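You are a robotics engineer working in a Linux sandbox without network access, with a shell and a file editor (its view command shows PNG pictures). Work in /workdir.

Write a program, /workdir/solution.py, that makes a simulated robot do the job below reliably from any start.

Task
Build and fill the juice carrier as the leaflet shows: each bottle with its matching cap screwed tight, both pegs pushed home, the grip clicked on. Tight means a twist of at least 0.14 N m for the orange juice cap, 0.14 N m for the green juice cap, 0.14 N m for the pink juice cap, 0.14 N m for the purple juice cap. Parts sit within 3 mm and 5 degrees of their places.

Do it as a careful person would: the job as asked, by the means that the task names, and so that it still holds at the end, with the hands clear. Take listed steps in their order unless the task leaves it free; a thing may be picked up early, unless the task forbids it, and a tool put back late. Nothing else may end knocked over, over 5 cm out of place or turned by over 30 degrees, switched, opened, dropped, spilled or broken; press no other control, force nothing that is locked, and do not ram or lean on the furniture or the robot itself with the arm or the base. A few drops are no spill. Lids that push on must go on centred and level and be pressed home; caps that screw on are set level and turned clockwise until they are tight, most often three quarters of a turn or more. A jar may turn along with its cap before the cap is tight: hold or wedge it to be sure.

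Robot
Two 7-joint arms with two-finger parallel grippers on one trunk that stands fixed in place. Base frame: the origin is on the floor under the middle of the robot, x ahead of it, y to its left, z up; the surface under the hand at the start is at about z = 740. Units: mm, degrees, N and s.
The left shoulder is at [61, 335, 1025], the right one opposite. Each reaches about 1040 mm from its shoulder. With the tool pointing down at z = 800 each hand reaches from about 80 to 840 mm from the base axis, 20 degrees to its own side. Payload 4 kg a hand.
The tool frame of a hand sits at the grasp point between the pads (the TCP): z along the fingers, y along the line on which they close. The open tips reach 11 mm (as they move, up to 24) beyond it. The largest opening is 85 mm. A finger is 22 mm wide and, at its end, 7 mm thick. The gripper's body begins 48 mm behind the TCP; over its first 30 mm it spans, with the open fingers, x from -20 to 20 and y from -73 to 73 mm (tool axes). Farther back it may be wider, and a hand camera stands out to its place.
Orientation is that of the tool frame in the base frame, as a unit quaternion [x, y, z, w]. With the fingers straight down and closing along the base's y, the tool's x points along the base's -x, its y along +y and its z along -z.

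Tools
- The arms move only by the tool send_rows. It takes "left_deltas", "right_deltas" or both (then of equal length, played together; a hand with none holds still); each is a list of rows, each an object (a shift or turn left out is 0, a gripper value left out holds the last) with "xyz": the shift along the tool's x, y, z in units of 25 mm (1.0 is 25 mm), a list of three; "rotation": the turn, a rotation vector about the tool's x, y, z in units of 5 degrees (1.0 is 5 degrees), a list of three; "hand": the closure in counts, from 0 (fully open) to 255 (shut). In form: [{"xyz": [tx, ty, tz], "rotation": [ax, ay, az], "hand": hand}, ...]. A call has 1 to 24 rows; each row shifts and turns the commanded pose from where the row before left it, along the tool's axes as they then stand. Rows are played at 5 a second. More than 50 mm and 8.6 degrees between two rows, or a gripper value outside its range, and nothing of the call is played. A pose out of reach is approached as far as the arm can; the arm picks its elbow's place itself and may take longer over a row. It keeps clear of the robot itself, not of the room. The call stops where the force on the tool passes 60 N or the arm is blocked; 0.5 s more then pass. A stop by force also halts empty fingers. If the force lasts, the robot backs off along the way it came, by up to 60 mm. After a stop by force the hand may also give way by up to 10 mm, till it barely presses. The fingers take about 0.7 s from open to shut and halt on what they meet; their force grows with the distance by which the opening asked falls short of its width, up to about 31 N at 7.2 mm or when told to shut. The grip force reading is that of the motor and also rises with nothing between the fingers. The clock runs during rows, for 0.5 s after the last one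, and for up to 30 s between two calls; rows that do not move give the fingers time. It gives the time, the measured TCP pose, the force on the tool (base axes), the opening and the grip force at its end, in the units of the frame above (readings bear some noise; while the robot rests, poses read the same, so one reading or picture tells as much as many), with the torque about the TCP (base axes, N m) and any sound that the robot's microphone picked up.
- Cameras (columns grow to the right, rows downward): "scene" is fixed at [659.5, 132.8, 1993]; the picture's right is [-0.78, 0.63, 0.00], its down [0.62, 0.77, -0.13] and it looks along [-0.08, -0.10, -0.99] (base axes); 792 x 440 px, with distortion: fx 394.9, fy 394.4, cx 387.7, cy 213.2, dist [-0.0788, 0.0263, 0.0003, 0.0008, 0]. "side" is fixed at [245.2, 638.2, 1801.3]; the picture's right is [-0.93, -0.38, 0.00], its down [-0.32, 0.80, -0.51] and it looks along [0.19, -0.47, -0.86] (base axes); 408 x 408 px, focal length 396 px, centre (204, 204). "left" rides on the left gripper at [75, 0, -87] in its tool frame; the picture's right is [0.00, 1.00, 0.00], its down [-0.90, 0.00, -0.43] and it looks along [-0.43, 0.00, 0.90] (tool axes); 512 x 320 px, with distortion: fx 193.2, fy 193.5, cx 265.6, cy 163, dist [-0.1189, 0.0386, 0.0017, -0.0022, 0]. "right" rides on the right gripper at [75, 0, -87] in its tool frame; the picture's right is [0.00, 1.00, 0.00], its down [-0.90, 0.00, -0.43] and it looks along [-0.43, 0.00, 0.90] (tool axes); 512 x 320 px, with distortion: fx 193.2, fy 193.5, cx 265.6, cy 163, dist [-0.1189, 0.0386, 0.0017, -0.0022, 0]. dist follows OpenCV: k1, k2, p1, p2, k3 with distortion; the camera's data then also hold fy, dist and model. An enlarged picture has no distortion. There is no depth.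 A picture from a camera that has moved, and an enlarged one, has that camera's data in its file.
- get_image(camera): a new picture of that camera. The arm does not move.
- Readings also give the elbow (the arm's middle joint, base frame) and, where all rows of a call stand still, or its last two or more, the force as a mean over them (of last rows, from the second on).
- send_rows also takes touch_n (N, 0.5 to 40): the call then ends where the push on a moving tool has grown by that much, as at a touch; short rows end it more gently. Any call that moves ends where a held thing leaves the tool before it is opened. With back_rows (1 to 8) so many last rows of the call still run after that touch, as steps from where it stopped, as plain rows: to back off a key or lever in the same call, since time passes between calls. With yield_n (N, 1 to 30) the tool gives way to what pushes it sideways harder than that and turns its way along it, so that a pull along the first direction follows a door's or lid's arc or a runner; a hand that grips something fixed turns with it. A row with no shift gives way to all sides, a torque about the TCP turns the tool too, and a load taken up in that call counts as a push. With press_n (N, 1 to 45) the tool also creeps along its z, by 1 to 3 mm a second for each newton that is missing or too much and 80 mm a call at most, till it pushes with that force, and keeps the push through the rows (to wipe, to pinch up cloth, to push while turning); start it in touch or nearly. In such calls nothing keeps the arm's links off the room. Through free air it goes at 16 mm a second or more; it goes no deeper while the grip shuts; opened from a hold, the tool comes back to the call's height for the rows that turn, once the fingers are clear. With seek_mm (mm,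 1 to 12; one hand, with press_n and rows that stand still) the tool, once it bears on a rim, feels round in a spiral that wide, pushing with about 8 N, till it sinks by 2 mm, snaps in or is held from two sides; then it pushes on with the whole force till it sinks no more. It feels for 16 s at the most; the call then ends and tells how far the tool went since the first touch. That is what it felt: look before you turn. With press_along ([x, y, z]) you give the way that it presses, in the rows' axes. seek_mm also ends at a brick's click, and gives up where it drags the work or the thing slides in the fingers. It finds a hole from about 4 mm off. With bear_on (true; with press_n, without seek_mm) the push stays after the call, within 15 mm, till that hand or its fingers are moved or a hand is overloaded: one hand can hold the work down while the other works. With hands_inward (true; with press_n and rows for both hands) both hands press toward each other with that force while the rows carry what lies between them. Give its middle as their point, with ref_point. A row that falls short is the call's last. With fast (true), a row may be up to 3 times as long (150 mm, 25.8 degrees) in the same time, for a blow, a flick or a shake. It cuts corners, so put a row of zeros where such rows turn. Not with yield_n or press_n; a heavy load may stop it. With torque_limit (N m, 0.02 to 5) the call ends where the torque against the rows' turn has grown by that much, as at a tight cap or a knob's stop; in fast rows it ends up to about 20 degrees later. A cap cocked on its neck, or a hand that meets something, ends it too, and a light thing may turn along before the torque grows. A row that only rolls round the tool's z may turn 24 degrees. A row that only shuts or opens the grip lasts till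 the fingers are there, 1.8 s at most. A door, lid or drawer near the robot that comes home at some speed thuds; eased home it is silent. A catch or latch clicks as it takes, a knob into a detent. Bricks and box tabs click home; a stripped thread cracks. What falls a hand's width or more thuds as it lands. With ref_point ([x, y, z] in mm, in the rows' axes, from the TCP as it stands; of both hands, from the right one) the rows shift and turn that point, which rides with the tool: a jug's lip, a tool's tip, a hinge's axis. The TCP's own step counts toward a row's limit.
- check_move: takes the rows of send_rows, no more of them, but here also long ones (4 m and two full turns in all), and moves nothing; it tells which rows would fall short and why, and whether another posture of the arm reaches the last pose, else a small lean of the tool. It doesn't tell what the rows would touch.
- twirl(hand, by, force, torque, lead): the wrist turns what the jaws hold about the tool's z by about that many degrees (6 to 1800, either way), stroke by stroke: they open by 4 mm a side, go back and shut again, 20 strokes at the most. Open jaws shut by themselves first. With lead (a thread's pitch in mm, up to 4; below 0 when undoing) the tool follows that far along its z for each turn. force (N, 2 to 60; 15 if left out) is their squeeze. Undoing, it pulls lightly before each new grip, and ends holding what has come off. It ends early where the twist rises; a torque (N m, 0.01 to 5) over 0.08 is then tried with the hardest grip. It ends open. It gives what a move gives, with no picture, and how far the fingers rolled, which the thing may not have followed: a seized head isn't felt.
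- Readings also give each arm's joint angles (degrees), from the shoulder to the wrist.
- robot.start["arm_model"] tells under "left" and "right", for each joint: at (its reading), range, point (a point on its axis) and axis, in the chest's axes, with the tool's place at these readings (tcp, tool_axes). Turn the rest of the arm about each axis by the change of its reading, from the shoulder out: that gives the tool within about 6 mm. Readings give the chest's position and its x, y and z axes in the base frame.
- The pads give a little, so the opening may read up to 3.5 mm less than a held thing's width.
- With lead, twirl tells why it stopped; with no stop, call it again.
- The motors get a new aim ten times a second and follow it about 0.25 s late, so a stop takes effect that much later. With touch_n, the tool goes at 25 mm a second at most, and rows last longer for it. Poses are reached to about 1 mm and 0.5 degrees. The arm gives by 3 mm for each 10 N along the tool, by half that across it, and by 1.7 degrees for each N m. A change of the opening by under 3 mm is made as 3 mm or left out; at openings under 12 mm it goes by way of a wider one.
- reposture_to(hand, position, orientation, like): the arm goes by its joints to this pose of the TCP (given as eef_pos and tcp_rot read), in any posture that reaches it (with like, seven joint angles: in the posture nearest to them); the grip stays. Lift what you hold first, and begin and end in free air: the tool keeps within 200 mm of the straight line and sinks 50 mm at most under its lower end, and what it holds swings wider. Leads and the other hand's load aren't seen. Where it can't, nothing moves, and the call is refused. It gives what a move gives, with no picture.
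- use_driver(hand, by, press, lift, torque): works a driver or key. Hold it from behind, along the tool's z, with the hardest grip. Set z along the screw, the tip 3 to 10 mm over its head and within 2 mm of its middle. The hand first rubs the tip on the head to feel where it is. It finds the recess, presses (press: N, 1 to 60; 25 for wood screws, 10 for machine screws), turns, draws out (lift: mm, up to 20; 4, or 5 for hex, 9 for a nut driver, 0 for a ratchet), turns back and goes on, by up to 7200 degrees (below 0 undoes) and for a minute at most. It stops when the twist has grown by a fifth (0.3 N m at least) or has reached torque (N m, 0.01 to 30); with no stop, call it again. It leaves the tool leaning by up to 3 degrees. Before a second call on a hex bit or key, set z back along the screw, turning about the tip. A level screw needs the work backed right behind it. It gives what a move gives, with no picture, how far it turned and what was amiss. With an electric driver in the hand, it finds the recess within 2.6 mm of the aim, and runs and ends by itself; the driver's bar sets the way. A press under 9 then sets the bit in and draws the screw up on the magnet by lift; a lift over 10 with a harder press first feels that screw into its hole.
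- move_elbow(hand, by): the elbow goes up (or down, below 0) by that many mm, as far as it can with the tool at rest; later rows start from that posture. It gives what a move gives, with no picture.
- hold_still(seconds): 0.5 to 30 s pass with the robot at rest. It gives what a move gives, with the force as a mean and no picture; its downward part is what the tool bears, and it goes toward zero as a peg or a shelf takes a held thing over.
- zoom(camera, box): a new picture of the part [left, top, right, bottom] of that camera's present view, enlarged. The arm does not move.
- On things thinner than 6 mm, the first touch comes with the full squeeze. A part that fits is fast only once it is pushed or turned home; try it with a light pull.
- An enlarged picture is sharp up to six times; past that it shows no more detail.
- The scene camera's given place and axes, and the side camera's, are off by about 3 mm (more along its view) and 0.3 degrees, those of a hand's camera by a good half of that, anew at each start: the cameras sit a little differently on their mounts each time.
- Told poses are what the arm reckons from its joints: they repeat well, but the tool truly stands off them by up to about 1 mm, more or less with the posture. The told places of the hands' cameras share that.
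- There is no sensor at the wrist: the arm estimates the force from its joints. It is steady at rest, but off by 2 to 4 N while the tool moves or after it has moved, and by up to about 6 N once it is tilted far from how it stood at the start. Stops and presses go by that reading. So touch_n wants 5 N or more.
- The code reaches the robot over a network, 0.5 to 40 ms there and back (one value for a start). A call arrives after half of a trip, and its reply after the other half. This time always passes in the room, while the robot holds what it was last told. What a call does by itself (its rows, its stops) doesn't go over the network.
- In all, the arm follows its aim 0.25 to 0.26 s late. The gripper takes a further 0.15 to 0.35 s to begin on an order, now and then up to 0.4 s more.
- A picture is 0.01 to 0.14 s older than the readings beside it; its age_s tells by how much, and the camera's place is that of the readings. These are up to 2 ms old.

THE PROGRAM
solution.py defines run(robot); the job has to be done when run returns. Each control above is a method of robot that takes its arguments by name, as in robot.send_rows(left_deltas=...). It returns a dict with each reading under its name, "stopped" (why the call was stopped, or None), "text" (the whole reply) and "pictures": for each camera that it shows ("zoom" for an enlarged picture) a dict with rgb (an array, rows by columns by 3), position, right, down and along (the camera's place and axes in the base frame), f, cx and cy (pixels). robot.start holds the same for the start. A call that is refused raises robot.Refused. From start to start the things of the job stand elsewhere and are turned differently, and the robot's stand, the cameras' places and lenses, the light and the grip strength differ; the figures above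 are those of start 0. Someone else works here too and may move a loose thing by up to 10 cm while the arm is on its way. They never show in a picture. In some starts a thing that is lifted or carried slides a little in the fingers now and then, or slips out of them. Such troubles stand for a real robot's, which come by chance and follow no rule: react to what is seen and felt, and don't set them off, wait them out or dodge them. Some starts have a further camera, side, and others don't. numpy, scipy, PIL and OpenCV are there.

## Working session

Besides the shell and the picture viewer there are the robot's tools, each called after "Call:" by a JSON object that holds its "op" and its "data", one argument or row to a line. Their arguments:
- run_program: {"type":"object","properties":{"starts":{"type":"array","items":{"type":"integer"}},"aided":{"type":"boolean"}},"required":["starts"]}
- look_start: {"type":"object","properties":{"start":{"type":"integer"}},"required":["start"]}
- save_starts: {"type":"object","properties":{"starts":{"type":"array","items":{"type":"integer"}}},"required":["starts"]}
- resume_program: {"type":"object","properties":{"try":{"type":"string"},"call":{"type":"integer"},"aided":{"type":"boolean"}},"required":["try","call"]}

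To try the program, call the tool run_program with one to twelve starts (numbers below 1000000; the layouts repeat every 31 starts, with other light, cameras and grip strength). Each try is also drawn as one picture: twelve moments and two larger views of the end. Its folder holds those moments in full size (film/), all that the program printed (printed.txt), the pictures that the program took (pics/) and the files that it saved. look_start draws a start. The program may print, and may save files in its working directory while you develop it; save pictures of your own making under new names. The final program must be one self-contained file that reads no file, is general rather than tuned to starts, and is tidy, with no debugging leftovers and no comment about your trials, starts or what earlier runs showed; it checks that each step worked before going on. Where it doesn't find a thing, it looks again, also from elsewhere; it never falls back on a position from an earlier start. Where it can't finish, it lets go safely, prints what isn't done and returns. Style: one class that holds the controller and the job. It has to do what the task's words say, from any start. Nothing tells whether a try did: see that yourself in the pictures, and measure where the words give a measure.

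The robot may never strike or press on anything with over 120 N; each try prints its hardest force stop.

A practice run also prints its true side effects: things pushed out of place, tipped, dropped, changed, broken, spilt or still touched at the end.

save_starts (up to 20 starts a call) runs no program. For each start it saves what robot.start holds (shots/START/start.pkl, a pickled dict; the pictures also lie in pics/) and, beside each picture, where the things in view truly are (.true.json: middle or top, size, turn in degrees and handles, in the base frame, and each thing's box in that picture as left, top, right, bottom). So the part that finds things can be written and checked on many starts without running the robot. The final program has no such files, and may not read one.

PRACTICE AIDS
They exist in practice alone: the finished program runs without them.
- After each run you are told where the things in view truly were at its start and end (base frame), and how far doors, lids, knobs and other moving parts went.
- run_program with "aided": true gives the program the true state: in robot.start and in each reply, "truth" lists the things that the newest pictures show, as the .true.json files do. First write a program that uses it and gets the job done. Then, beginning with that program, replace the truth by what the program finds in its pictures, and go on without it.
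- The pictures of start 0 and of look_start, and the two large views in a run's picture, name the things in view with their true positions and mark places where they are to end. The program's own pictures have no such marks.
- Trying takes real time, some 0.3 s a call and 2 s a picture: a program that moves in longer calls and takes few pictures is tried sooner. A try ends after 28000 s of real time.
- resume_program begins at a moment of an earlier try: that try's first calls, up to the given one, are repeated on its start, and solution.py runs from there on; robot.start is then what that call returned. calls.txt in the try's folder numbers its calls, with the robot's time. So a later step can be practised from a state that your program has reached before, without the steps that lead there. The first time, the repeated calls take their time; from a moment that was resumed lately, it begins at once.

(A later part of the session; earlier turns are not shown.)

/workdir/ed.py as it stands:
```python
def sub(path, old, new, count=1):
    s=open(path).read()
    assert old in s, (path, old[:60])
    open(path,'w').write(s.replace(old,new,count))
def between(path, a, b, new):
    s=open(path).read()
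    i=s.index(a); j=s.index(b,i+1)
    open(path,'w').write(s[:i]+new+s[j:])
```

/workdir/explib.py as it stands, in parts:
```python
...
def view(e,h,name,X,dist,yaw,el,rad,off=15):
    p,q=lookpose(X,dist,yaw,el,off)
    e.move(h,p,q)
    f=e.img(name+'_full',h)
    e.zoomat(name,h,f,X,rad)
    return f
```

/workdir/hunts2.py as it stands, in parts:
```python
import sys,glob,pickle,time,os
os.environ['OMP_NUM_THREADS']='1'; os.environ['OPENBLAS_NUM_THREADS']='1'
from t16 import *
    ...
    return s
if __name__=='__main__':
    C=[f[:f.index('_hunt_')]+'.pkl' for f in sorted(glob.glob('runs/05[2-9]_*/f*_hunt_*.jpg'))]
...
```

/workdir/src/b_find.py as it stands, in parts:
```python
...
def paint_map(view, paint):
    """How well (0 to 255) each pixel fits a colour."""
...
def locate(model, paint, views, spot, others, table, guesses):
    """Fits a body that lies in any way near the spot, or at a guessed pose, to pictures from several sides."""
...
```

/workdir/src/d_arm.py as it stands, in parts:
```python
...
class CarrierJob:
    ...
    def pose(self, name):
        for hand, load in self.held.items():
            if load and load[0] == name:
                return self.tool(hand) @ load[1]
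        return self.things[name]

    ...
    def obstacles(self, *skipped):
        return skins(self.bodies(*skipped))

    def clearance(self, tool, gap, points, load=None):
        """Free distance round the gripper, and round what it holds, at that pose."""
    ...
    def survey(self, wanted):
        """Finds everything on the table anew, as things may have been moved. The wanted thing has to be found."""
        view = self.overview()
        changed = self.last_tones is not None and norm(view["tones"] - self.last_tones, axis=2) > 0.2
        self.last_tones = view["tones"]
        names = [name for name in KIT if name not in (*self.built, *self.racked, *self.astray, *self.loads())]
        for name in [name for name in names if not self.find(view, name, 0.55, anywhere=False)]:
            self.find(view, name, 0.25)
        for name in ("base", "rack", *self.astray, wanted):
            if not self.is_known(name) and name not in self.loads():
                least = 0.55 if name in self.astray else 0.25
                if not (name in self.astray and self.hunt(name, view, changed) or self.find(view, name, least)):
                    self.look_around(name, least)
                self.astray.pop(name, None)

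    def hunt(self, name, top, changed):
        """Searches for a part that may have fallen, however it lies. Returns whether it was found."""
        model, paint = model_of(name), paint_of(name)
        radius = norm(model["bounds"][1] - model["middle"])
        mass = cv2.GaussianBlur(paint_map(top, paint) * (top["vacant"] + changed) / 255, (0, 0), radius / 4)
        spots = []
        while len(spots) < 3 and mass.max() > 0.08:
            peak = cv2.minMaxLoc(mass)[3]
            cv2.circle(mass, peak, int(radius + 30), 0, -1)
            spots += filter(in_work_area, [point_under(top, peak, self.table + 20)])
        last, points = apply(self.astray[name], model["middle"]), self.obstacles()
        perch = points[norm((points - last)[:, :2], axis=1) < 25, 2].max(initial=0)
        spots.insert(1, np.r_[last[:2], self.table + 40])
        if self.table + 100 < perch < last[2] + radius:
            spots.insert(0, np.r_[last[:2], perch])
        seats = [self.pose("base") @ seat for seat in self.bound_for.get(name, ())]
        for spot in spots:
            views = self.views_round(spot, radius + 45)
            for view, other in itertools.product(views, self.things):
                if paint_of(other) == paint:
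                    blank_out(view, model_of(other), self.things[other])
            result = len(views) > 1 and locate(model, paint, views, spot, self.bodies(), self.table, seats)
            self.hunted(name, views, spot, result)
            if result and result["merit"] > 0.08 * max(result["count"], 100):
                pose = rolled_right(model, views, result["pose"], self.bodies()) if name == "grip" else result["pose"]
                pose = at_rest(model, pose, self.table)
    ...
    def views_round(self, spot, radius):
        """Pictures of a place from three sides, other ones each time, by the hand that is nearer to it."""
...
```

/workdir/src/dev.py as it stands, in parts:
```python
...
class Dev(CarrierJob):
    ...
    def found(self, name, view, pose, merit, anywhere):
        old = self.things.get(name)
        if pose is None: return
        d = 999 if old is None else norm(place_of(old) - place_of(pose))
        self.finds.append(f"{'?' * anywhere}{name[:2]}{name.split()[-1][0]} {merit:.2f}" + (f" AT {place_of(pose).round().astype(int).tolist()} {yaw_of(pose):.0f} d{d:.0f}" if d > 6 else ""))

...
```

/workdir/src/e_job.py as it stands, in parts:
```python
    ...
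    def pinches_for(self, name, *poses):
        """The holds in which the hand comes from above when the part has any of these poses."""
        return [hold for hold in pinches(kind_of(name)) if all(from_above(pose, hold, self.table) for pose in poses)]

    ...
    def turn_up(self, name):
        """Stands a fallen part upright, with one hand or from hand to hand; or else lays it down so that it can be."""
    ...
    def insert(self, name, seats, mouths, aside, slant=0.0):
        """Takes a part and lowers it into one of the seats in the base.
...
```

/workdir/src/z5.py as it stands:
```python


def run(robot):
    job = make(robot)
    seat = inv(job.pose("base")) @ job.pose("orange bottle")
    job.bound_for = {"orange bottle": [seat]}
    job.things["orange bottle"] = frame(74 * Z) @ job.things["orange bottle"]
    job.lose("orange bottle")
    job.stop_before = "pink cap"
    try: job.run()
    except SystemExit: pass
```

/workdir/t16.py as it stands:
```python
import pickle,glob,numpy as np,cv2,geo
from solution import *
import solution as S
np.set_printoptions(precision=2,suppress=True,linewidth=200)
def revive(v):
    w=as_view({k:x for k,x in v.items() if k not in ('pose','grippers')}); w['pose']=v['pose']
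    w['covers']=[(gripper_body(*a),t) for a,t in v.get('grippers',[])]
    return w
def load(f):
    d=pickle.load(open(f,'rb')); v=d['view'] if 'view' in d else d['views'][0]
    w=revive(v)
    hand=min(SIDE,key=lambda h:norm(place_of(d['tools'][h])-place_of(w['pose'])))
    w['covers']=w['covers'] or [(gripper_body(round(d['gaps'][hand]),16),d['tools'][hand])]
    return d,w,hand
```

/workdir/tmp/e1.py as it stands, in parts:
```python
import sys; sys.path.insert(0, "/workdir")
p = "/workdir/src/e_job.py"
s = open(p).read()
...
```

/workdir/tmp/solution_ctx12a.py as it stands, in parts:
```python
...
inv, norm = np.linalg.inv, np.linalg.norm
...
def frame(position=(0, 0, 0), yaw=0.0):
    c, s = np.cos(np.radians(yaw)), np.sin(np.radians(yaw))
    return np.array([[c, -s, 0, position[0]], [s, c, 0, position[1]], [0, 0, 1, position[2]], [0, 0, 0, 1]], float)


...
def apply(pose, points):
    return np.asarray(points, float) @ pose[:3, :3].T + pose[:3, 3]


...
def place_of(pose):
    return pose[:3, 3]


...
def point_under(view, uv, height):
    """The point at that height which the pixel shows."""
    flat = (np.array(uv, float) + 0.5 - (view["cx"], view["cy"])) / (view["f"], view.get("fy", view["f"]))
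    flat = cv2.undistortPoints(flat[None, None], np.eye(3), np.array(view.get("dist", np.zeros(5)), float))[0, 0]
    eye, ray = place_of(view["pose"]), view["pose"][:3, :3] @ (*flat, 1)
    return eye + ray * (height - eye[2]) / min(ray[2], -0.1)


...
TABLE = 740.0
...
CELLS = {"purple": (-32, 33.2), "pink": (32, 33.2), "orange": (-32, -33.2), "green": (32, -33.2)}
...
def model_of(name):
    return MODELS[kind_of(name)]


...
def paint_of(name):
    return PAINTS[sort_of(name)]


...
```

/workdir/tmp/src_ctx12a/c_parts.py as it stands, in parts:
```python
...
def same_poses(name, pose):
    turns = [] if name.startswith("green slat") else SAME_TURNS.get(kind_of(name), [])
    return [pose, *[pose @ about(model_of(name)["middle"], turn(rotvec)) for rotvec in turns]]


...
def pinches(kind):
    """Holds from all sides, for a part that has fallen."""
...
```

```bash
cd /workdir && sed -n 1,198p src/c_parts.py
```

```text
# ------------------------------------------------------------------ the robot and the kit

TABLE = 740.0
SIDE = {"left": 1, "right": -1}
OTHER = {"left": "right", "right": "left"}
SHOULDER = np.array([61.0, 335.0, 1025.0])
WRIST = 309.5                  # from the TCP back to the wrist's middle
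ARM_SPAN = (262.0, 724.0)      # from the shoulder to the wrist
UPPER_ARM, FOREARM = 421.0, 314.5
EASY_TWIST = 15.0              # the last joint's angle from which it can turn equally far both ways
DOWN = np.diag([-1.0, 1, -1, 1])

# Poses of the tool from which its camera sees the origin.
SIGHTS = [frame(yaw=yaw) @ turn(lean * Y) @ DOWN @ frame(yaw=spin) @ frame(np.negative(spot))
          for yaw in range(0, 360, 30) for lean in (15, 35, 55) for spin in range(0, 360, 60)
          for spot in ((0, 0, 180), (-110, 0, 140), (0, 140, 150), (0, -140, 150))]

# Each model has its origin in the middle of its underside; boards lie along x.
MODELS = {
    "base": shape(box((-71.5, 71.5), (-72.9, 72.9), (0, 12)), *mirrored(
        box((63.3, 71.5), (-72.9, 72.9), (12, 78)),
        *mirrored(box((57.6, 63.3), (4.3, 58.9), (12, 78)), box((57.6, 63.3), (65.6, 72.9), (12, 78)),
                  box((3.5, 57.6), (4.5, 7.5), (12, 20)), box((3.5, 6.5), (7.5, 59), (12, 20)), axis=1))),
    "slat": shape(box((-62.7, 62.7), (-3, 3), (0, 30)), spacing=2.0, bevel=1.2),
    "divider": shape(box((-58, 58), (-3, 3), (0, 30)), *mirrored(box((4.5, 58), (-3, 3), (30, 60))),
                     spacing=2.0, bevel=1.1),
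    "handle": shape(*mirrored(box((3.5, 63), (-4, 4), (0, 30)),
                              plate([(39.7, 139), (60.9, 139), (55.9, 165), (39.7, 165)], 8)),
                    box((-63, 63), (-4, 4), (30, 43.5)), box((-49, 49), (-4, 4), (43.5, 53)),
                    plate([(-63, 53), (63, 53), (63, 128), (60.9, 139), (-60.9, 139), (-63, 128)], 8),
                    plate([(-55.9, 165), (55.9, 165), (52, 185), (-52, 185)], 8), bevel=1.1),
    "peg": shape(box((-8.75, 8.75), (-7.9, 7.9), (0, 15.8)),
                 np.vstack([ring(3.9, -8.75, n=16), ring(3.9, -27, n=16), ring(2.1, -29.5, n=16)])[:, ::-1] + 7.9 * Z,
                 spacing=1.5, bevel=1.1),
    "grip": shape(box((-38, 38), (-9, 9), (16, 20)), *mirrored(box((-38, 38), (4.7, 9), (0, 16)), axis=1),
                  spacing=2.0, bevel=1.1),
    "bottle": shape(np.vstack([ring(10, 0, 12.5, 32), ring(10, 1.5, 14, 32), ring(10, 83.5, 14, 32), ring(14.85, 100)]),
                    np.vstack([ring(14.85, 100), ring(14.85, 117.4)]),
                    marks=side_marks(24.1, 16.7, 43, 73, (0, 90, 180, 270)), bare=(1,)),
    "cap": shape(np.vstack([ring(18.2, 0, n=48), ring(18.2, 14, n=48)]), marks=[ring(15.2, 0, n=48)[::-1]],
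                 spacing=2.0, bevel=0.9),
    "rack": shape(box((-52, 52), (-158, 60), (0, 12)), *mirrored(
        *[box((0, 50), (y + s * 4, y + s * 9), (12, 22)) for y in range(-140, 1, 35) for s in (-1, 1)],
        *[box((0, 50), (40 + s * 5, 40 + s * 10), (12, 34)) for s in (-1, 1)]), spacing=4.0),
    "leaflet": shape(np.vstack([box((0, 170), (-210, 210), (0,)), box((148,), (-210, 210), (257,))]), spacing=8.0),
}
SYMMETRY = {"leaflet": 360, "rack": 360, "base": 180, "slat": 180, "divider": 180, "handle": 180,
            "peg": 360, "grip": 180, "bottle": 90, "cap": 30}

# The ranges of hue, chroma and lightness of each thing's colour, measured against the table's grey.
WOOD = ((3, 16), (0.3, 0.8), (-0.9, 0.5))
BROWN = ((-14, 1), (0.2, 0.6), (-2, -0.2))
PAINTS = {
    "base": WOOD, "plain slat": WOOD, "divider": WOOD, "handle": WOOD, "rack": BROWN, "peg": BROWN,
    "green slat": ((70, 112), (0.2, 2), (-2, 0.3)),
    "grip": ((-200, 200), (-1, 0.15), (-2, -0.44)),
    "leaflet": ((-200, 200), (-1, 0.25), (0.15, 2)),
    "orange cap": ((-4, 16), (0.85, 3), (-1, 0.5)), "orange bottle": ((-2, 22), (0.45, 3), (-0.6, 0.5)),
    "green cap": ((78, 112), (0.35, 3), (-1, 0.5)), "green bottle": ((28, 62), (0.25, 3), (-1, 0.5)),
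    "pink cap": ((-66, -44), (0.35, 3), (-0.5, 0.5)), "pink bottle": ((-41, -15), (0.25, 3), (-0.5, 0.5)),
    "purple cap": ((-145, -104), (0.25, 3), (-1, 0.5)), "purple bottle": ((-100, -64), (0.14, 3), (-1, 0.2)),
}

# Where the boards stand across the rack.
RACK_SLOTS = {"green slat 1": -140, "plain slat 1": -105, "green slat 2": -70, "plain slat 2": -35,
              "divider": 0, "handle": 40}

# The leaflet's view from above, in the frame of the carrier's base.
CELLS = {"purple": (-32, 33.2), "pink": (32, 33.2), "orange": (-32, -33.2), "green": (32, -33.2)}
WALL = 71.5                    # from the middle to the outside of a wall with a peg hole
PEG_SEAT = np.array([80.25, 0, 52.3])
PEGS = ("peg 1", "peg 2")
CAP_HEIGHT = 106.0             # of a tight cap's rim over its bottle's foot
PITCH = 3.3                    # of the caps' thread
TIGHT = 0.2                    # N m: the twist asked for, with a margin
KIT = ["leaflet", "base", "rack", *RACK_SLOTS, *[f"{colour} {kind}" for kind in ("cap", "bottle") for colour in CELLS],
       *PEGS, "grip"]


def kind_of(name):
    return next(word for word in name.split() if word in MODELS)


def model_of(name):
    return MODELS[kind_of(name)]


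def sort_of(name):
    """The name without the number that tells two of a sort apart."""
    return name.rstrip(" 12")


def paint_of(name):
    return PAINTS[sort_of(name)]


def yaws_of(name):
    """The turns in which a thing is searched for. The leaflet faces the robot."""
    if name == "leaflet":
        return np.arange(-30, 31, 6)
    return np.arange(0, SYMMETRY[kind_of(name)], {"cap": 30, "bottle": 15, "peg": 15}.get(kind_of(name), 9))


def grasp(point, width, opening, yaw=0, pitch=0, roll=0, inset=7, cost=0.0, skew=0):
    """A hold with the pads on a point of a thing, that far (inset) from the finger tips.

    At yaw 0 the fingers come from above and close along the thing's y, with the camera on its -x side;
    pitch leans the hand towards +x. With roll the hand tips a board over in its slot, about the board's x,
    and with skew it turns a small thing on the table as the fingers close.
    "pose" is the tool's pose relative to the held thing, "pick" relative to the thing as it stands.
    """
    tip = gripper_boxes(width)[0, 1, 2]
    pose = frame(point, yaw) @ turn(pitch * Y) @ DOWN @ frame((inset - tip) * Z)
    return {"pose": pose, "pick": moved(pose, frame((*point[:2], 5)), (0, 0, 0, roll, 0, skew)), "width": width,
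            "opening": opening + 2 * (point[2] - 5) * abs(np.radians(roll)), "slack": 3 + abs(skew) / 4,
            "cost": cost + (pitch / 30) ** 2 + (roll / 4) ** 2 + (skew / 15) ** 2}


def low_grasp(width, opening, yaw, pitch, x=0.0, skew=0):
    """A hold on a low thing, with the finger tips just over the table."""
    height = 2.5 + 6 * np.cos(np.radians(pitch)) + 11 * abs(np.sin(np.radians(pitch)))
    return grasp((x, 0, height), width, opening, yaw, pitch, inset=6, skew=skew)


def bar_grasp(yaw, slant, spin, back):
    """A level hold on the handle's top bar, with the lower finger in the hand hole."""
    pose = frame(175 * Z, yaw + slant) @ turn(90 * Y) @ turn(spin * Z) @ frame(-back * Z)
    return {"pose": pose, "pick": pose, "width": 20, "opening": 30, "slack": 3, "cost": (slant / 18) ** 2 + back - 14}


LEANS = (0, 15, -15, 30, -30, 45, -45)
GRASPS = {
    "base": [grasp((64.5 * side, y, 66), 14, 40, yaw, pitch, inset=14, cost=abs(y) / 40)
             for side in (-1, 1) for y in (0, 28, -28) for yaw in (90, 270) for pitch in LEANS],
    "slat": [grasp((0, 0, 30 - depth / 2), 6, 16, yaw, 0, roll, depth / 2, (16 - depth) / 8)
             for yaw in (0, 180) for roll in (0, 5, -5) for depth in (16, 10)],
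    "divider": [grasp((43 * side, 0, 53), 6, 16, 90 - 90 * side, pitch, roll)
                for side in (-1, 1) for pitch in (0, 10, 20) for roll in (0, 4, -4, 8, -8)],
    "handle": [bar_grasp(yaw, slant, spin, back) for yaw in (90, 270) for spin in (90, 270)
               for slant, back in ((0, 14), (14, 14), (-14, 14), (28, 14), (-28, 14), (0, 20))],
    "bottle": [grasp((0, 0, 110), 28, 60, yaw, pitch, inset=8) for yaw in range(0, 360, 30) for pitch in LEANS],
    "cap": [low_grasp(37, 62, yaw, 0) for yaw in range(0, 360, 30)],
    "peg": [low_grasp(16, 40, 180, pitch, 5) for pitch in (-28, -36)],
    "grip": [{**grasp((0, 0, 14), 18, 42, yaw, pitch, inset=6), "slack": 1.5}      # on its side it is 2 mm wider
             for yaw in (0, 180) for pitch in LEANS],
}


# Holds that only serve to move a thing to another place on the table.
ROUGH_GRASPS = {
    **GRASPS,
    "cap": [low_grasp(37, 62, yaw, pitch) for yaw in range(0, 360, 20) for pitch in (0, 12, 24, 36)],
    "peg": [low_grasp(width, width + 30, yaw, pitch, x, skew) for pitch in (0, 20, -20, 35, 45, 55)
            for width, yaw, x in ((16, 0, 0), (16, 180, 0), (38, 90, -10), (38, 270, -10))
            for skew in ((0, 15, -15, 30, -30) if width == 16 else (0,))],
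    "grip": GRASPS["grip"] + [low_grasp(width, opening, yaw + side, pitch, 0, skew) for side in (0, 180)
                              for width, opening, yaw, skews in ((18, 60, 0, (0, 20, -20, 35, -35)), (76, 85, 90, (0,)))
                              for pitch in (0, 20, -20, 35, 45, 55) for skew in skews],
}

# Lines on which a fallen part can be pinched: a point, the direction, the width, and the pads' least depth past it.
PINCH_LINES = {
    "slat": [((x, 0, 15), Z, 30, 1.5) for x in (-40, 40)]
    + [((x, 0, z), Y, 6, 1.5) for x in (-40, 0, 40) for z in (8, 22)],
    "divider": [((x, 0, 30), Z, 60, 1.5) for x in (-25, 25)]
    + [((x, 0, z), Y, 6, 1.5) for x in (-43, 43) for z in (8, 52)],
    "bottle": [((0, 0, 55), Y, 47, 8)],
    "cap": [((0, 0, 7), Y, 37, 1.5)],
    "peg": [((0, 0, 7.9), Y, 16, -2.5)],
    "grip": [((0, 0, 10), X, 76, -2.5), ((0, 0, 12), Y, 18, 1.5)],
}

# The turns that leave a part looking the same, and those onto a side on which it can be laid on its way up.
SAME_TURNS = {"slat": [180 * X], "peg": [90 * X, 180 * X, 270 * X], "bottle": [90 * Z],
              "cap": [yaw * Z for yaw in range(15, 180, 15)]}
SIDE_TURNS = {"grip": [90 * X, -90 * X], "cap": [90 * Y, -90 * Y], "bottle": [90 * Y, -90 * Y],
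              "slat": [90 * X, -90 * X], "divider": [90 * X, -90 * X]}


def same_poses(name, pose):
    turns = [] if name.startswith("green slat") else SAME_TURNS.get(kind_of(name), [])
    return [pose, *[pose @ about(model_of(name)["middle"], turn(rotvec)) for rotvec in turns]]


@functools.cache
def pinches(kind):
    """Holds from all sides, for a part that has fallen."""
    holds = []
    for (point, axis, width, least), pitch, yaw, inset, aside in itertools.product(
            PINCH_LINES[kind], range(0, 360, 15), (0, 180), (-2.5, 1.5, 3.5, 8, 14), (0, 7.5, -7.5)):
        tip = gripper_boxes(width)[0, 1, 2]
        pose = frame(point) @ swing(Y, axis) @ turn(pitch * Y) @ frame((0, 0, inset - tip), yaw) @ frame(aside * X)
        if inset >= least and box_distance(apply(inv(pose), MODELS[kind]["skin"][::2]), gripper_boxes(width + 6)) > 2:
            holds.append({"pose": pose, "pick": pose, "width": width, "opening": min(85, width + 13), "slack": 4,
                          "cost": abs(aside) / 8 + max(0, 8 - inset) / 3})
    return holds
```

```bash
cd /workdir && cat > hunts3.py <<'EOF'
import sys,glob,pickle,time,os
os.environ['OMP_NUM_THREADS']='1'; os.environ['OPENBLAS_NUM_THREADS']='1'
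from t16 import *
from multiprocessing import Pool
def one(f):
    cv2.setNumThreads(1)
    d=pickle.load(open(f,'rb')); name=d['name']
    g=[d['things']['base']@frame((*CELLS['orange'],12))]
    others=[(model_of(o),p) for o,p in d['things'].items()]
    s=f"{f[5:]:25s}"
    for low in (0.45,0.85):
        views=[revive(v) for v in d['views']]
        r=locate(model_of(name),((-2, 22), (low, 3), (-0.6, 0.5)),views,d['spot'],others,TABLE,g)
        if r: s+=f" | {r['support']:.2f}/{r['count']:3d} col {r['share']:.2f} M {r['merit']/max(100,r['count']):5.2f} {apply(r['pose'],model_of(name)['middle']).round().astype(int).tolist()} ax {r['pose'][:3,2].round(1).tolist()}"
        else: s+=" | None"
    return s
if __name__=='__main__':
    C=[f[:f.index('_hunt_')]+'.pkl' for f in sorted(glob.glob('runs/0[4-6]*/f*_hunt_orange_bottle.jpg'))]
    C=[c for c in C if '056_start52299' not in c or 'f09' in c]
    with Pool(2) as p:
        for s in p.imap(one,C): print(s,flush=True)
EOF
python3 hunts3.py
```

```text
056_start52299/f093.pkl   | 0.74/264 col 0.71 M  0.20 [432, -23, 811] ax [-0.0, -0.0, 1.0] | 0.74/264 col 0.47 M  0.14 [432, -23, 811] ax [-0.0, -0.0, 1.0]
056_start52299/f094.pkl   | 0.79/299 col 0.74 M  0.25 [431, -23, 811] ax [0.0, -0.0, 1.0] | 0.79/299 col 0.56 M  0.19 [431, -23, 811] ax [0.0, -0.0, 1.0]
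056_start52299/f096.pkl   | 0.76/324 col 0.73 M  0.23 [431, -23, 811] ax [0.0, 0.0, 1.0] | 0.76/324 col 0.55 M  0.17 [431, -23, 811] ax [0.0, 0.0, 1.0]
056_start52299/f098.pkl   | 0.69/264 col 0.70 M  0.16 [432, -23, 811] ax [-0.0, -0.0, 1.0] | 0.69/264 col 0.49 M  0.11 [432, -23, 811] ax [-0.0, -0.0, 1.0]
057_start101151/f077.pkl  | 0.00/  0 col 0.00 M -0.00 [480, -21, 811] ax [-0.0, 0.0, 1.0] | 0.00/  0 col 0.00 M -0.00 [480, -21, 811] ax [-0.0, 0.0, 1.0]
057_start101151/f078.pkl  | 0.73/647 col 0.69 M  0.19 [533, -213, 799] ax [0.0, -0.0, 1.0] | 0.00/  0 col 0.00 M -0.00 [480, -21, 811] ax [-0.0, 0.0, 1.0]
057_start103447/f080.pkl  | 0.74/539 col 0.68 M  0.20 [551, 185, 800] ax [0.0, 0.0, 1.0] | 0.74/539 col 0.51 M  0.15 [551, 185, 800] ax [0.0, 0.0, 1.0]
058_start205046/f077.pkl  | 0.74/565 col 0.71 M  0.21 [747, -434, 800] ax [-0.0, -0.0, 1.0] | 0.73/566 col 0.52 M  0.14 [747, -434, 800] ax [-0.0, 0.0, 1.0]
058_start52299/f093.pkl   | 0.77/235 col 0.77 M  0.25 [464, -20, 811] ax [-0.0, -0.0, 1.0] | 0.77/235 col 0.63 M  0.20 [464, -20, 811] ax [-0.0, -0.0, 1.0]
060_start99999/f085.pkl   | 0.46/ 95 col 0.32 M  0.00 [483, -22, 805] ax [-0.0, -0.1, -1.0] | 0.46/ 95 col 0.26 M  0.00 [483, -22, 805] ax [-0.0, -0.1, -1.0]
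060_start99999/f086.pkl   | 0.37/247 col 0.45 M -0.03 [484, -20, 806] ax [0.1, -0.0, 1.0] | 0.41/227 col 0.35 M -0.01 [483, -20, 804] ax [-0.1, 0.0, -1.0]
060_start99999/f088.pkl   | 0.43/151 col 0.55 M -0.01 [482, -25, 819] ax [-0.0, -0.0, -1.0] | 0.43/151 col 0.31 M -0.01 [482, -25, 819] ax [-0.0, -0.0, -1.0]
060_start99999/f089.pkl   | 0.39/362 col 0.82 M -0.05 [454, 1, 817] ax [0.3, -0.7, 0.7] | None
060_start99999/f091.pkl   | 0.34/140 col 0.57 M -0.06 [474, -24, 808] ax [-0.1, -0.0, 1.0] | 0.34/140 col 0.35 M -0.04 [474, -24, 808] ax [-0.1, -0.0, 1.0]
060_start99999/f092.pkl   | 0.60/441 col 0.76 M  0.12 [457, -6, 836] ax [0.3, -1.0, 0.0] | None
060_start99999/f094.pkl   | 0.76/510 col 0.72 M  0.22 [454, 25, 835] ax [-0.5, 0.8, -0.0] | 0.51/202 col 0.51 M  0.03 [478, -23, 800] ax [-0.1, -0.0, -1.0]
060_start99999/f096.pkl   | 0.32/274 col 0.65 M -0.08 [462, 12, 835] ax [0.5, -0.9, 0.1] | 0.30/256 col 0.33 M -0.05 [454, 13, 804] ax [-0.2, 0.5, 0.9]
060_start99999/f097.pkl   | 0.57/522 col 0.75 M  0.09 [455, 28, 834] ax [-0.6, 0.8, -0.1] | 0.34/426 col 0.59 M -0.06 [461, 9, 806] ax [0.4, -0.4, 0.8]
060_start99999/f099.pkl   | 0.31/300 col 0.81 M -0.11 [482, -19, 811] ax [-0.0, 0.0, 1.0] | 0.31/300 col 0.52 M -0.07 [482, -19, 811] ax [-0.0, 0.0, 1.0]
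060_start99999/f100.pkl   | 0.61/592 col 0.74 M  0.12 [457, 29, 834] ax [-0.7, 0.7, -0.0] | 0.34/469 col 0.62 M -0.07 [453, 11, 811] ax [-0.4, 0.7, 0.6]
060_start99999/f107.pkl   | 0.69/580 col 0.71 M  0.17 [553, -340, 799] ax [-0.0, 0.0, 1.0] | 0.00/  0 col 0.00 M -0.00 [481, -21, 810] ax [-0.0, 0.0, 1.0]
060_start99999/f110.pkl   | 0.77/575 col 0.77 M  0.24 [634, -372, 764] ax [0.9, -0.4, 0.0] | None
060_start99999/f113.pkl   | 0.75/609 col 0.76 M  0.23 [636, -373, 765] ax [0.9, -0.4, -0.0] | None
```

```bash
cd /workdir && cat > tmp/q.py <<'EOF'
import sys; sys.path.insert(0,'/workdir')
from t16 import *
rows=[]
for f in ('f086','f089','f096'):
    d=pickle.load(open(f'runs/060_start99999/{f}.pkl','rb')); views=[revive(v) for v in d['views']]
    rows.append(np.hstack([cv2.resize(v['rgb'][:,:,::-1],(448,280)) for v in views]))
    if f=='f086': rows.append(np.hstack([cv2.resize(cv2.cvtColor(paint_map(v,paint_of(d['name'])),cv2.COLOR_GRAY2BGR),(448,280)) for v in views]))
cv2.imwrite('tmp/v.png',np.vstack(rows))
EOF
python3 tmp/q.py
```

```text
(no output)
```

View /workdir/tmp/v.png

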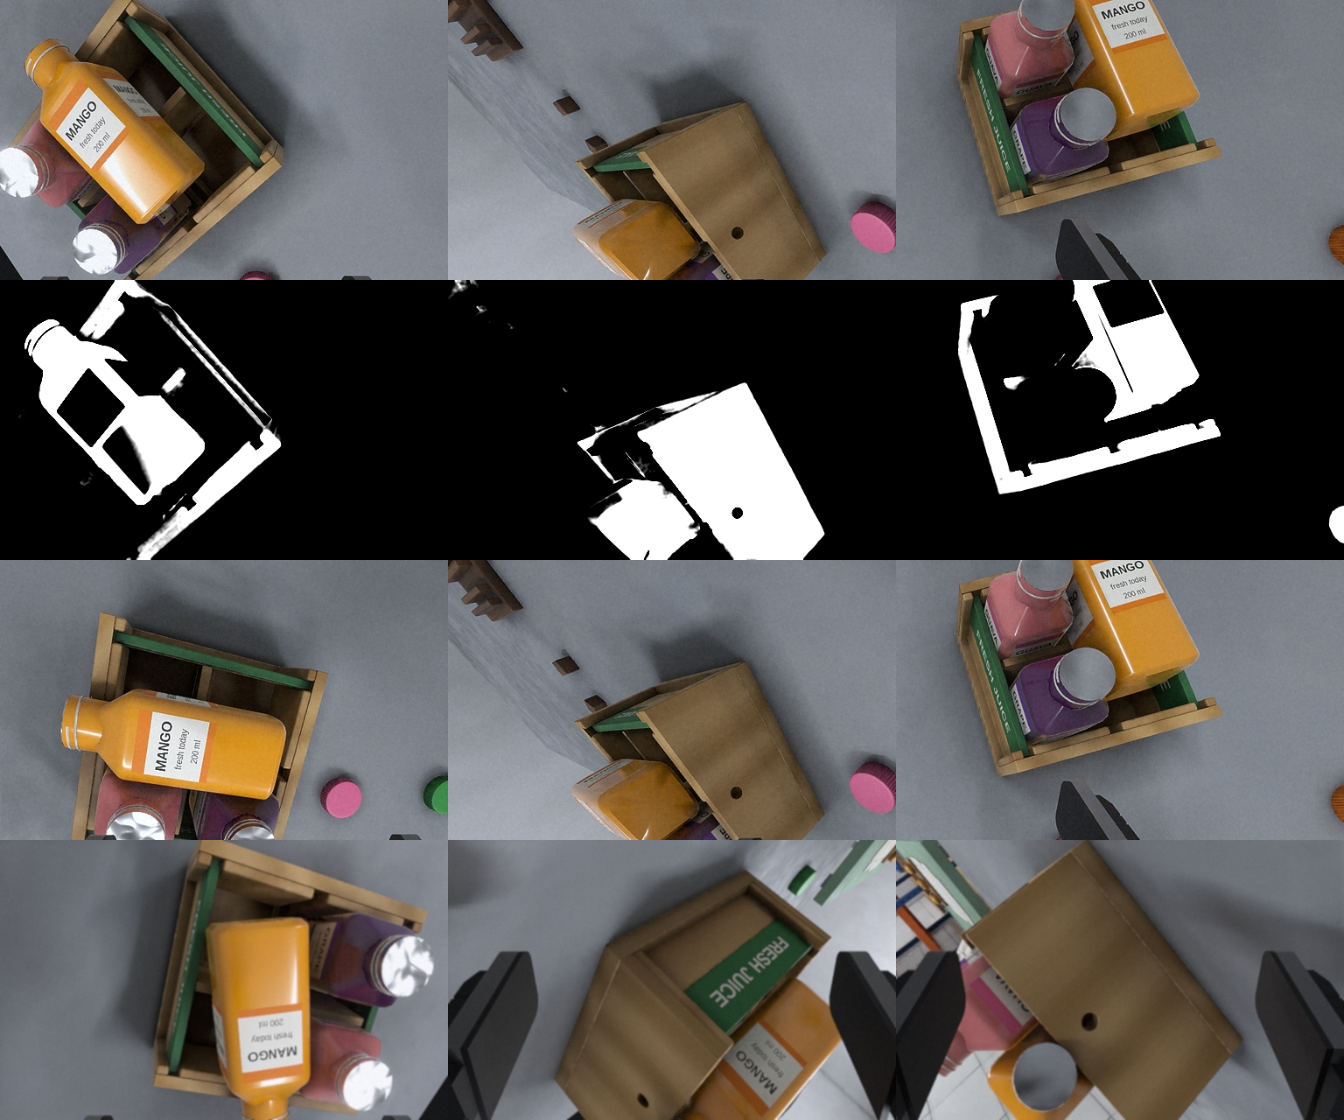

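```bash
cd /workdir && python3 - <<'EOF'
from ed import *
e="src/e_job.py"; d="src/d_arm.py"
between(d, '''    def hunt(self, name, top, changed):''', '''            views = self.views_round(spot, radius + 45)''', '''    def likely_spots(self, name, radius, top, changed):
        """Where a fallen part may be: at patches of its colour and under where it was, low or on what stands there."""
        mass = cv2.GaussianBlur(paint_map(top, paint_of(name)) * (top["vacant"] + changed) / 255, (0, 0), radius / 4)
        spots = []
        while len(spots) < 3 and mass.max() > 0.08:
            peak = cv2.minMaxLoc(mass)[3]
            cv2.circle(mass, peak, int(radius + 30), 0, -1)
            spots += filter(in_work_area, [point_under(top, peak, self.table + 20)])
        last, points = apply(self.astray[name], model_of(name)["middle"]), self.obstacles()
        spots.insert(1, np.r_[last[:2], self.table + 40])
        for spot in spots[:2]:
            perch = points[norm((points - spot)[:, :2], axis=1) < 20 + radius / 4, 2].max(initial=0)
            if self.table + 50 < perch < last[2] + radius:
                spots.insert(0, np.r_[spot[:2], perch])
        return spots

    def hunt(self, name, top, changed):
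        """Searches for a part that may have fallen, however it lies. Returns whether it was found."""
        model, paint = model_of(name), paint_of(name)
        radius = norm(model["bounds"][1] - model["middle"])
        seats = [self.pose("base") @ seat for seat in self.bound_for.get(name, ())]
        for spot in self.likely_spots(name, radius, top, changed):
''')
sub(d, '''        self.last_tones = view["tones"]
''', '''        if not self.astray:
            self.last_tones = view["tones"]
''')
sub("src/c_parts.py", '''"bottle": [((0, 0, 55), Y, 47, 8)],''', '''"bottle": [((0, 0, z), Y, 47, 8) for z in (55, 35, 70)],''')
EOF
./build.sh dev.py z5.py; python3 - <<'EOF'
import sys; sys.path.insert(0,'/workdir')
import os; os.chdir('/workdir')
from t16 import *
import time
t=time.time(); print(len(pinches('bottle')), time.time()-t)
for f,st in (('f092','395'),('f094','422'),('f097','441'),('f110','534')):
    s=pickle.load(open(glob.glob(f'runs/060_start99999/state_*_{st}.pkl')[0],'rb')); d=pickle.load(open(f'runs/060_start99999/{f}.pkl','rb'))
    job=Dev.__new__(Dev); job.__dict__.update(s); name='orange bottle'; job.things[name]=d['new']
    job.relocate=lambda n,h,hold,g: print('relocate',h,place_of(hold['pose']).round(),hold['cost'],g[2,:3].round(1))
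    job.make_room=lambda n: print('no room')
    t=time.time(); job.turn_up(name); print(f, time.time()-t)
EOF
```

```text
ok 0.5
662 0.5702917575836182
no room
f092 16.489670753479004
no room
f094 10.322822093963623
no room
f097 10.788909912109375
relocate right [-13.   0.  32.] 0.0 [-1.  0.  0.]
f110 3.0913913249969482
```

```bash
cd /workdir && python3 - <<'EOF'
from ed import *
sub("src/c_parts.py", '''[((0, 0, z), Y, 47, 8) for z in (55, 35, 70)]''', '''[((0, 0, z), Y, 47, -2.5) for z in (55, 40)]''')
EOF
./build.sh dev.py z5.py; cat > tmp/q.py <<'EOF'
import sys; sys.path.insert(0,'/workdir')
import os; os.chdir('/workdir')
from t16 import *
import time
t=time.time(); print(len(pinches('bottle')), time.time()-t)
for f,st in (('f092','395'),('f094','422'),('f097','441'),('f110','534')):
    s=pickle.load(open(glob.glob(f'runs/060_start99999/state_*_{st}.pkl')[0],'rb')); d=pickle.load(open(f'runs/060_start99999/{f}.pkl','rb'))
    job=Dev.__new__(Dev); job.__dict__.update(s); name='orange bottle'; job.things[name]=d['new']
    job.relocate=lambda n,h,hold,g: print('relocate',h,place_of(hold['pose']).round(),hold['cost'],g[2,:3].round(1))
    job.make_room=lambda n: print('no room')
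    pts=job.obstacles(name)
    print(sorted([round(job.clearance(p@h['pose'],h['opening'],pts),1) for p in same_poses(name,d['new']) for h in job.pinches_for(name,p)])[-5:])
    t=time.time(); job.turn_up(name); print(f, time.time()-t)
EOF
python3 tmp/q.py
```

```text
ok 0.6
1250 0.8270890712738037
[np.float64(-0.2), np.float64(0.7), np.float64(0.7), np.float64(0.7), np.float64(0.7)]
relocate left [-24.  -0.  48.] 4.4375 [-1.  0.  0.]
f092 17.4897677898407
[np.float64(3.7), np.float64(3.7), np.float64(3.7), np.float64(4.7), np.float64(4.7)]
relocate left [19.  0. 45.] 2.1666666666666665 [1. 0. 0.]
f094 11.60086727142334
[np.float64(5.7), np.float64(5.7), np.float64(5.7), np.float64(7.2), np.float64(7.2)]
relocate right [-24.   0.  40.] 3.5 [-1.  0.  0.]
f097 10.904443740844727
[np.float64(24.3), np.float64(24.3), np.float64(25.0), np.float64(25.1), np.float64(25.1)]
relocate right [-13.   0.  37.] 0.0 [-1.  0.  0.]
f110 4.0402915477752686
```

Call:
{"op": "resume_program", "data": {
  "try": "057_start99999",
  "call": 308
}}

```text
start 99999: the program crashed; ended at 632 s after 0 calls; force stops 0; side effects: none; picture: runs/061_start99999/film.png
truly, at the start (base frame, mm): carrier base middle [577.0, 119.0, 779.0], turned -101.0 degrees; plain slat middle [590.0, 356.0, 767.0], turned -80.0 degrees; green slat middle [555.0, 350.0, 767.0], turned -80.0 degrees; plain slat middle [659.0, 368.0, 767.0], turned -80.0 degrees; green slat middle [624.0, 362.0, 767.0], turned -80.0 degrees; cross divider middle [693.0, 374.0, 782.0], turned -80.0 degrees; handle board middle [733.0, 380.0, 844.0], turned -80.0 degrees; locking peg middle [486.0, 279.0, 748.0], turned -74.0 degrees; locking peg middle [430.0, 267.0, 748.0], turned -31.0 degrees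; mango juice bottle middle [562.0, -140.0, 799.0], turned 12.0 degrees; lime juice bottle middle [676.0, -298.0, 799.0], turned -21.0 degrees; guava juice bottle middle [714.0, 127.0, 799.0], turned -69.0 degrees; grape juice bottle middle [420.0, 65.0, 799.0], turned -104.0 degrees; orange juice cap middle [702.0, -113.0, 747.0], turned 118.0 degrees; green juice cap middle [502.0, -256.0, 747.0], turned -164.0 degrees; pink juice cap middle [477.0, -47.0, 747.0], turned 135.0 degrees
truly, at the end (base frame, mm): carrier base middle [440.0, 2.0, 779.0], turned -75.0 degrees; plain slat middle [380.0, -15.0, 767.0], turned -75.0 degrees; green slat middle [380.0, -14.0, 797.0], turned -75.0 degrees; plain slat middle [501.0, 18.0, 767.0], turned -75.0 degrees; green slat middle [501.0, 18.0, 797.0], turned -75.0 degrees; cross divider middle [440.0, 5.0, 782.0], turned 15.0 degrees; handle board middle [734.0, 381.0, 844.0], turned -80.0 degrees; locking peg middle [486.0, 279.0, 748.0], turned -74.0 degrees; locking peg middle [430.0, 267.0, 748.0], turned -31.0 degrees; mango juice bottle middle [448.0, 24.0, 835.0], turned 17.0 degrees; lime juice bottle middle [676.0, -298.0, 799.0], turned -21.0 degrees; guava juice bottle middle [398.0, 25.0, 811.0], turned -74.0 degrees; grape juice bottle middle [415.0, -38.0, 811.0], turned -75.0 degrees; orange juice cap middle [702.0, -113.0, 747.0], turned 118.0 degrees; green juice cap middle [502.0, -256.0, 747.0], turned -164.0 degrees; pink juice cap middle [452.0, -152.0, 747.0], turned 126.0 degrees
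Traceback (most recent call last):
  File "solution.py", line 2413, in run
    seat = inv(job.pose("base")) @ job.pose("orange bottle")
                                   ~~~~~~~~^^^^^^^^^^^^^^^^^
  File "solution.py", line 1060, in pose
    return self.things[name]
           ~~~~~~~~~~~^^^^^^
KeyError: 'orange bottle'
```

```bash
cd /workdir && rm runs/060_start99999/state_632.3_308.pkl && sed -i 's/job.stop_before = "pink cap"/job.stop_before = "purple cap"/' src/z5.py && ./build.sh dev.py z5.py
```

```text
ok 0.6
```

Call:
{"op": "resume_program", "data": {
  "try": "057_start99999",
  "call": 308
}}

```text
start 99999: the program ran to its end; ended at 1517 s after 312 calls; force stops 0; side effects: none; picture: runs/062_start99999/film.png
truly, at the start (base frame, mm): carrier base middle [577.0, 119.0, 779.0], turned -101.0 degrees; plain slat middle [590.0, 356.0, 767.0], turned -80.0 degrees; green slat middle [555.0, 350.0, 767.0], turned -80.0 degrees; plain slat middle [659.0, 368.0, 767.0], turned -80.0 degrees; green slat middle [624.0, 362.0, 767.0], turned -80.0 degrees; cross divider middle [693.0, 374.0, 782.0], turned -80.0 degrees; handle board middle [733.0, 380.0, 844.0], turned -80.0 degrees; locking peg middle [486.0, 279.0, 748.0], turned -74.0 degrees; locking peg middle [430.0, 267.0, 748.0], turned -31.0 degrees; mango juice bottle middle [562.0, -140.0, 799.0], turned 12.0 degrees; lime juice bottle middle [676.0, -298.0, 799.0], turned -21.0 degrees; guava juice bottle middle [714.0, 127.0, 799.0], turned -69.0 degrees; grape juice bottle middle [420.0, 65.0, 799.0], turned -104.0 degrees; orange juice cap middle [702.0, -113.0, 747.0], turned 118.0 degrees; green juice cap middle [502.0, -256.0, 747.0], turned -164.0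 degrees; pink juice cap middle [477.0, -47.0, 747.0], turned 135.0 degrees
truly, at the end (base frame, mm): carrier base middle [441.0, 1.0, 779.0], turned -75.0 degrees; plain slat middle [380.0, -15.0, 767.0], turned -75.0 degrees; green slat middle [380.0, -14.0, 797.0], turned -75.0 degrees; plain slat middle [501.0, 17.0, 767.0], turned -75.0 degrees; green slat middle [501.0, 17.0, 797.0], turned -75.0 degrees; cross divider middle [442.0, 1.0, 782.0], turned 15.0 degrees; handle board middle [734.0, 381.0, 844.0], turned -80.0 degrees; locking peg middle [486.0, 279.0, 748.0], turned -74.0 degrees; locking peg middle [430.0, 267.0, 748.0], turned -31.0 degrees; mango juice bottle middle [482.0, -21.0, 811.0], turned 103.0 degrees; lime juice bottle middle [465.0, 40.0, 811.0], turned 17.0 degrees; guava juice bottle middle [398.0, 25.0, 811.0], turned -75.0 degrees; grape juice bottle middle [415.0, -38.0, 811.0], turned -76.0 degrees; orange juice cap middle [702.0, -113.0, 747.0], turned 118.0 degrees; green juice cap middle [502.0, -256.0, 747.0], turned -164.0 degrees; pink juice cap middle [452.0, -152.0, 747.0], turned 126.0 degrees
orange bottle: the orange bottle is nowhere to be seen
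orange bottle: the orange bottle is nowhere to be seen
orange bottle: the orange bottle is nowhere to be seen
orange bottle: there was no room to grip the orange bottle
```

```bash
cd /workdir && rm runs/062_start99999/state_632.3_308.pkl; grep -v 'top(' runs/062_start99999/log.txt | cut -c1-170 | awk '/line_up/{exit} {print}'; cat > tmp/q.py <<'EOF'
import sys; sys.path.insert(0,'/workdir')
from t16 import *
rows=[]
fs=[f[:f.index('_hunt_')]+'.pkl' for f in sorted(glob.glob('runs/062*/f*_hunt_*.jpg'))]
for f in fs:
    d=pickle.load(open(f,'rb'))
    if d['spot'][2]<800 or len(rows)>3: continue
    print(f)
    rows.append(cv2.resize(cv2.imread(glob.glob(f[:-4]+'_hunt*')[0]),(1344,280),interpolation=cv2.INTER_AREA))
cv2.imwrite('tmp/v.png',np.vstack(rows))
EOF
python3 tmp/q.py
```

```text
resumed /workdir/runs/057_start99999/state_632.3_308.pkl
== orange bottle call 308 clock 632.3 real 0 cpu 1
  f085 HUNT orange bottle at [481. -21. 818.] views 3: sup 0.43/539 col 0.76 mid [461.7   8.9 828.4] up [-0.94  0.33  0.05] cpu 10
  f086 HUNT orange bottle at [424.  88. 818.] views 3: sup 0.35/235 col 0.70 mid [483.9 -16.9 809. ] up [-0.04  0.03  1.  ] cpu 17
  f087 HUNT orange bottle at [424.  88. 760.] views 3: sup 0.34/312 col 0.38 mid [468.9  37.8 810.7] up [-0.1   0.81  0.57] cpu 28
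  f088 HUNT orange bottle at [481. -21. 780.] views 3: sup 0.42/417 col 0.80 mid [455.3   1.  818.9] up [-0.68 -0.06  0.73] cpu 37
!! orange bottle RuntimeError('the orange bottle is nowhere to be seen')
== drawing back call 369 clock 807.4 real 121 cpu 38
== orange bottle call 369 clock 807.4 real 121 cpu 38
  f090 HUNT orange bottle at [481. -21. 818.] views 3: sup 0.46/548 col 0.71 mid [4.530e+02 3.000e-01 8.346e+02] up [-0.95  0.32  0.06] cpu 47
  f091 HUNT orange bottle at [424.  88. 818.] views 3: sup 0.41/320 col 0.39 mid [486.4 -18.6 810. ] up [ 0.03  0.11 -0.99] cpu 55
  f092 HUNT orange bottle at [424.  88. 760.] views 3: sup 0.40/130 col 0.57 mid [481.9 -21.4 812.4] up [ 0.08 -0.06  1.  ] cpu 63
  f093 HUNT orange bottle at [481. -21. 780.] views 3: sup 0.42/250 col 0.41 mid [483.6 -19.4 802.3] up [ 0.02 -0.04 -1.  ] cpu 74
!! orange bottle RuntimeError('the orange bottle is nowhere to be seen')
== drawing back call 425 clock 973.5 real 235 cpu 74
== orange bottle call 425 clock 973.5 real 235 cpu 74
  f095 HUNT orange bottle at [481. -21. 818.] views 3: sup 0.46/291 col 0.70 mid [463.2 -23.8 798.2] up [-0.   -0.25 -0.97] cpu 85
  f096 HUNT orange bottle at [424.  88. 818.] views 3: sup 0.43/315 col 0.58 mid [462.7  32.6 812.6] up [-0.54  0.62  0.57] cpu 93
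  f097 HUNT orange bottle at [424.  88. 760.] views 3: sup 0.34/318 col 0.37 mid [469.5  37.4 809.7] up [-0.11  0.8   0.59] cpu 105
  f098 HUNT orange bottle at [481. -21. 780.] views 3: sup 0.53/521 col 0.61 mid [457.4  -5.6 836.5] up [ 1.   -0.02  0.04] cpu 116
   [462] reposture right [33. 19.  0. 75.  0. 86. 15.] [32.3, 18.8, 0.3, 75.5, -0.2, 85.7, 15.8] None []
!! orange bottle RuntimeError('the orange bottle is nowhere to be seen')
== drawing back call 485 clock 1158.6 real 367 cpu 117
== orange bottle call 485 clock 1158.6 real 367 cpu 117
  f100 HUNT orange bottle at [481. -21. 818.] views 3: sup 0.41/376 col 0.64 mid [463.5   5.4 810.5] up [-0.63  0.78  0.03] cpu 127
  f101 HUNT orange bottle at [424.  88. 818.] views 3: sup 0.36/181 col 0.66 mid [477.9 -23.7 804.5] up [-0.01  0.08 -1.  ] cpu 136
  f102 HUNT orange bottle at [424.  88. 760.] views 3: sup 0.36/148 col 0.64 mid [482.2 -16.  802.9] up [-0.17  0.05 -0.98] cpu 146
  f103 HUNT orange bottle at [481. -21. 780.] views 3: sup 0.64/453 col 0.70 mid [452.   14.6 835.9] up [ 0.01 -1.   -0.04] cpu 157
   [523] stopped in row 14 (left hand): TOUCH; the commanded pose now lies on the row's line, as fa [] 
!! orange bottle RuntimeError('there was no room to grip the orange bottle')
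== drawing back call 525 clock 1309.9 real 497 cpu 172
== orange bottle call 526 clock 1312.6 real 498 cpu 172
  f105 HUNT orange bottle at [452.  15. 849.] views 3: sup 0.62/536 col 0.74 mid [449.3  26.7 833.9] up [-1.    0.03 -0.05] cpu 182
   take orange bottle right [457.  10. 860. -17.  -5. -69.] [50. 46.  0. 75. 16. 69. 55.]
  f106 inspect1 orange bottle: sup 0.79/177 col 0.80 at [470.7 -28.5 837.2] 112.3 d [-0.5 -0.4 -0.5] [ 0.4 -0.   0. ]
   [545] shut right 46.4 [ 0.3 -1.9 -0.3]
  f107 check_load1 orange bottle: sup 0.50/163 col -1.00 at [ 604.1 -199.7  788.6] 60.2 d [ 0.1 -0.2  0.8] [-0.1 -0.  -0.1]
   [550] lower short 0.5 [ 0.8 -0.3 -2.7]
   take orange bottle right [ 627. -162.  770.  -26.   15. -120.] [ 26.  77.   0.  29.  17. 100.  34.]
  f108 inspect1 orange bottle: sup 0.70/183 col 0.76 at [ 606.  -200.7  763.3] 60.5 d [ 0.6 -0.7 -0.1] [-0.5 -0.  -0. ]
   [557] shut right 46.4 [-0.3 -2.1  2.3]
  f109 check_load1 orange bottle: sup 0.62/176 col -1.00 at [ 579.8 -450.7  765.2] 90.0 d [-0.   0.1 -0.3] [-0.  -0.3 -0.1]
   [562] stopped in row 6 (right hand): TOUCH; the commanded pose now lies on the row's line, as fa [] 
   [562] lower short 1.4 [-1.2  1.8  2.8]
   take orange bottle right [ 580. -450.  866.    0.   -0. -240.] [-12.  40.   0.  84.   0.  57. -48.]
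  f110 inspect1 orange bottle: sup 0.74/167 col 0.48 at [ 580.3 -449.7  739.9] 90.5 d [ 0.3 -0.3 -0.1] [-0.  -0.   0.5]
   [570] shut right 28.8 [-0.2 -1.1 -0.5]
runs/062_start99999/f085.pkl
runs/062_start99999/f086.pkl
runs/062_start99999/f090.pkl
runs/062_start99999/f091.pkl
```

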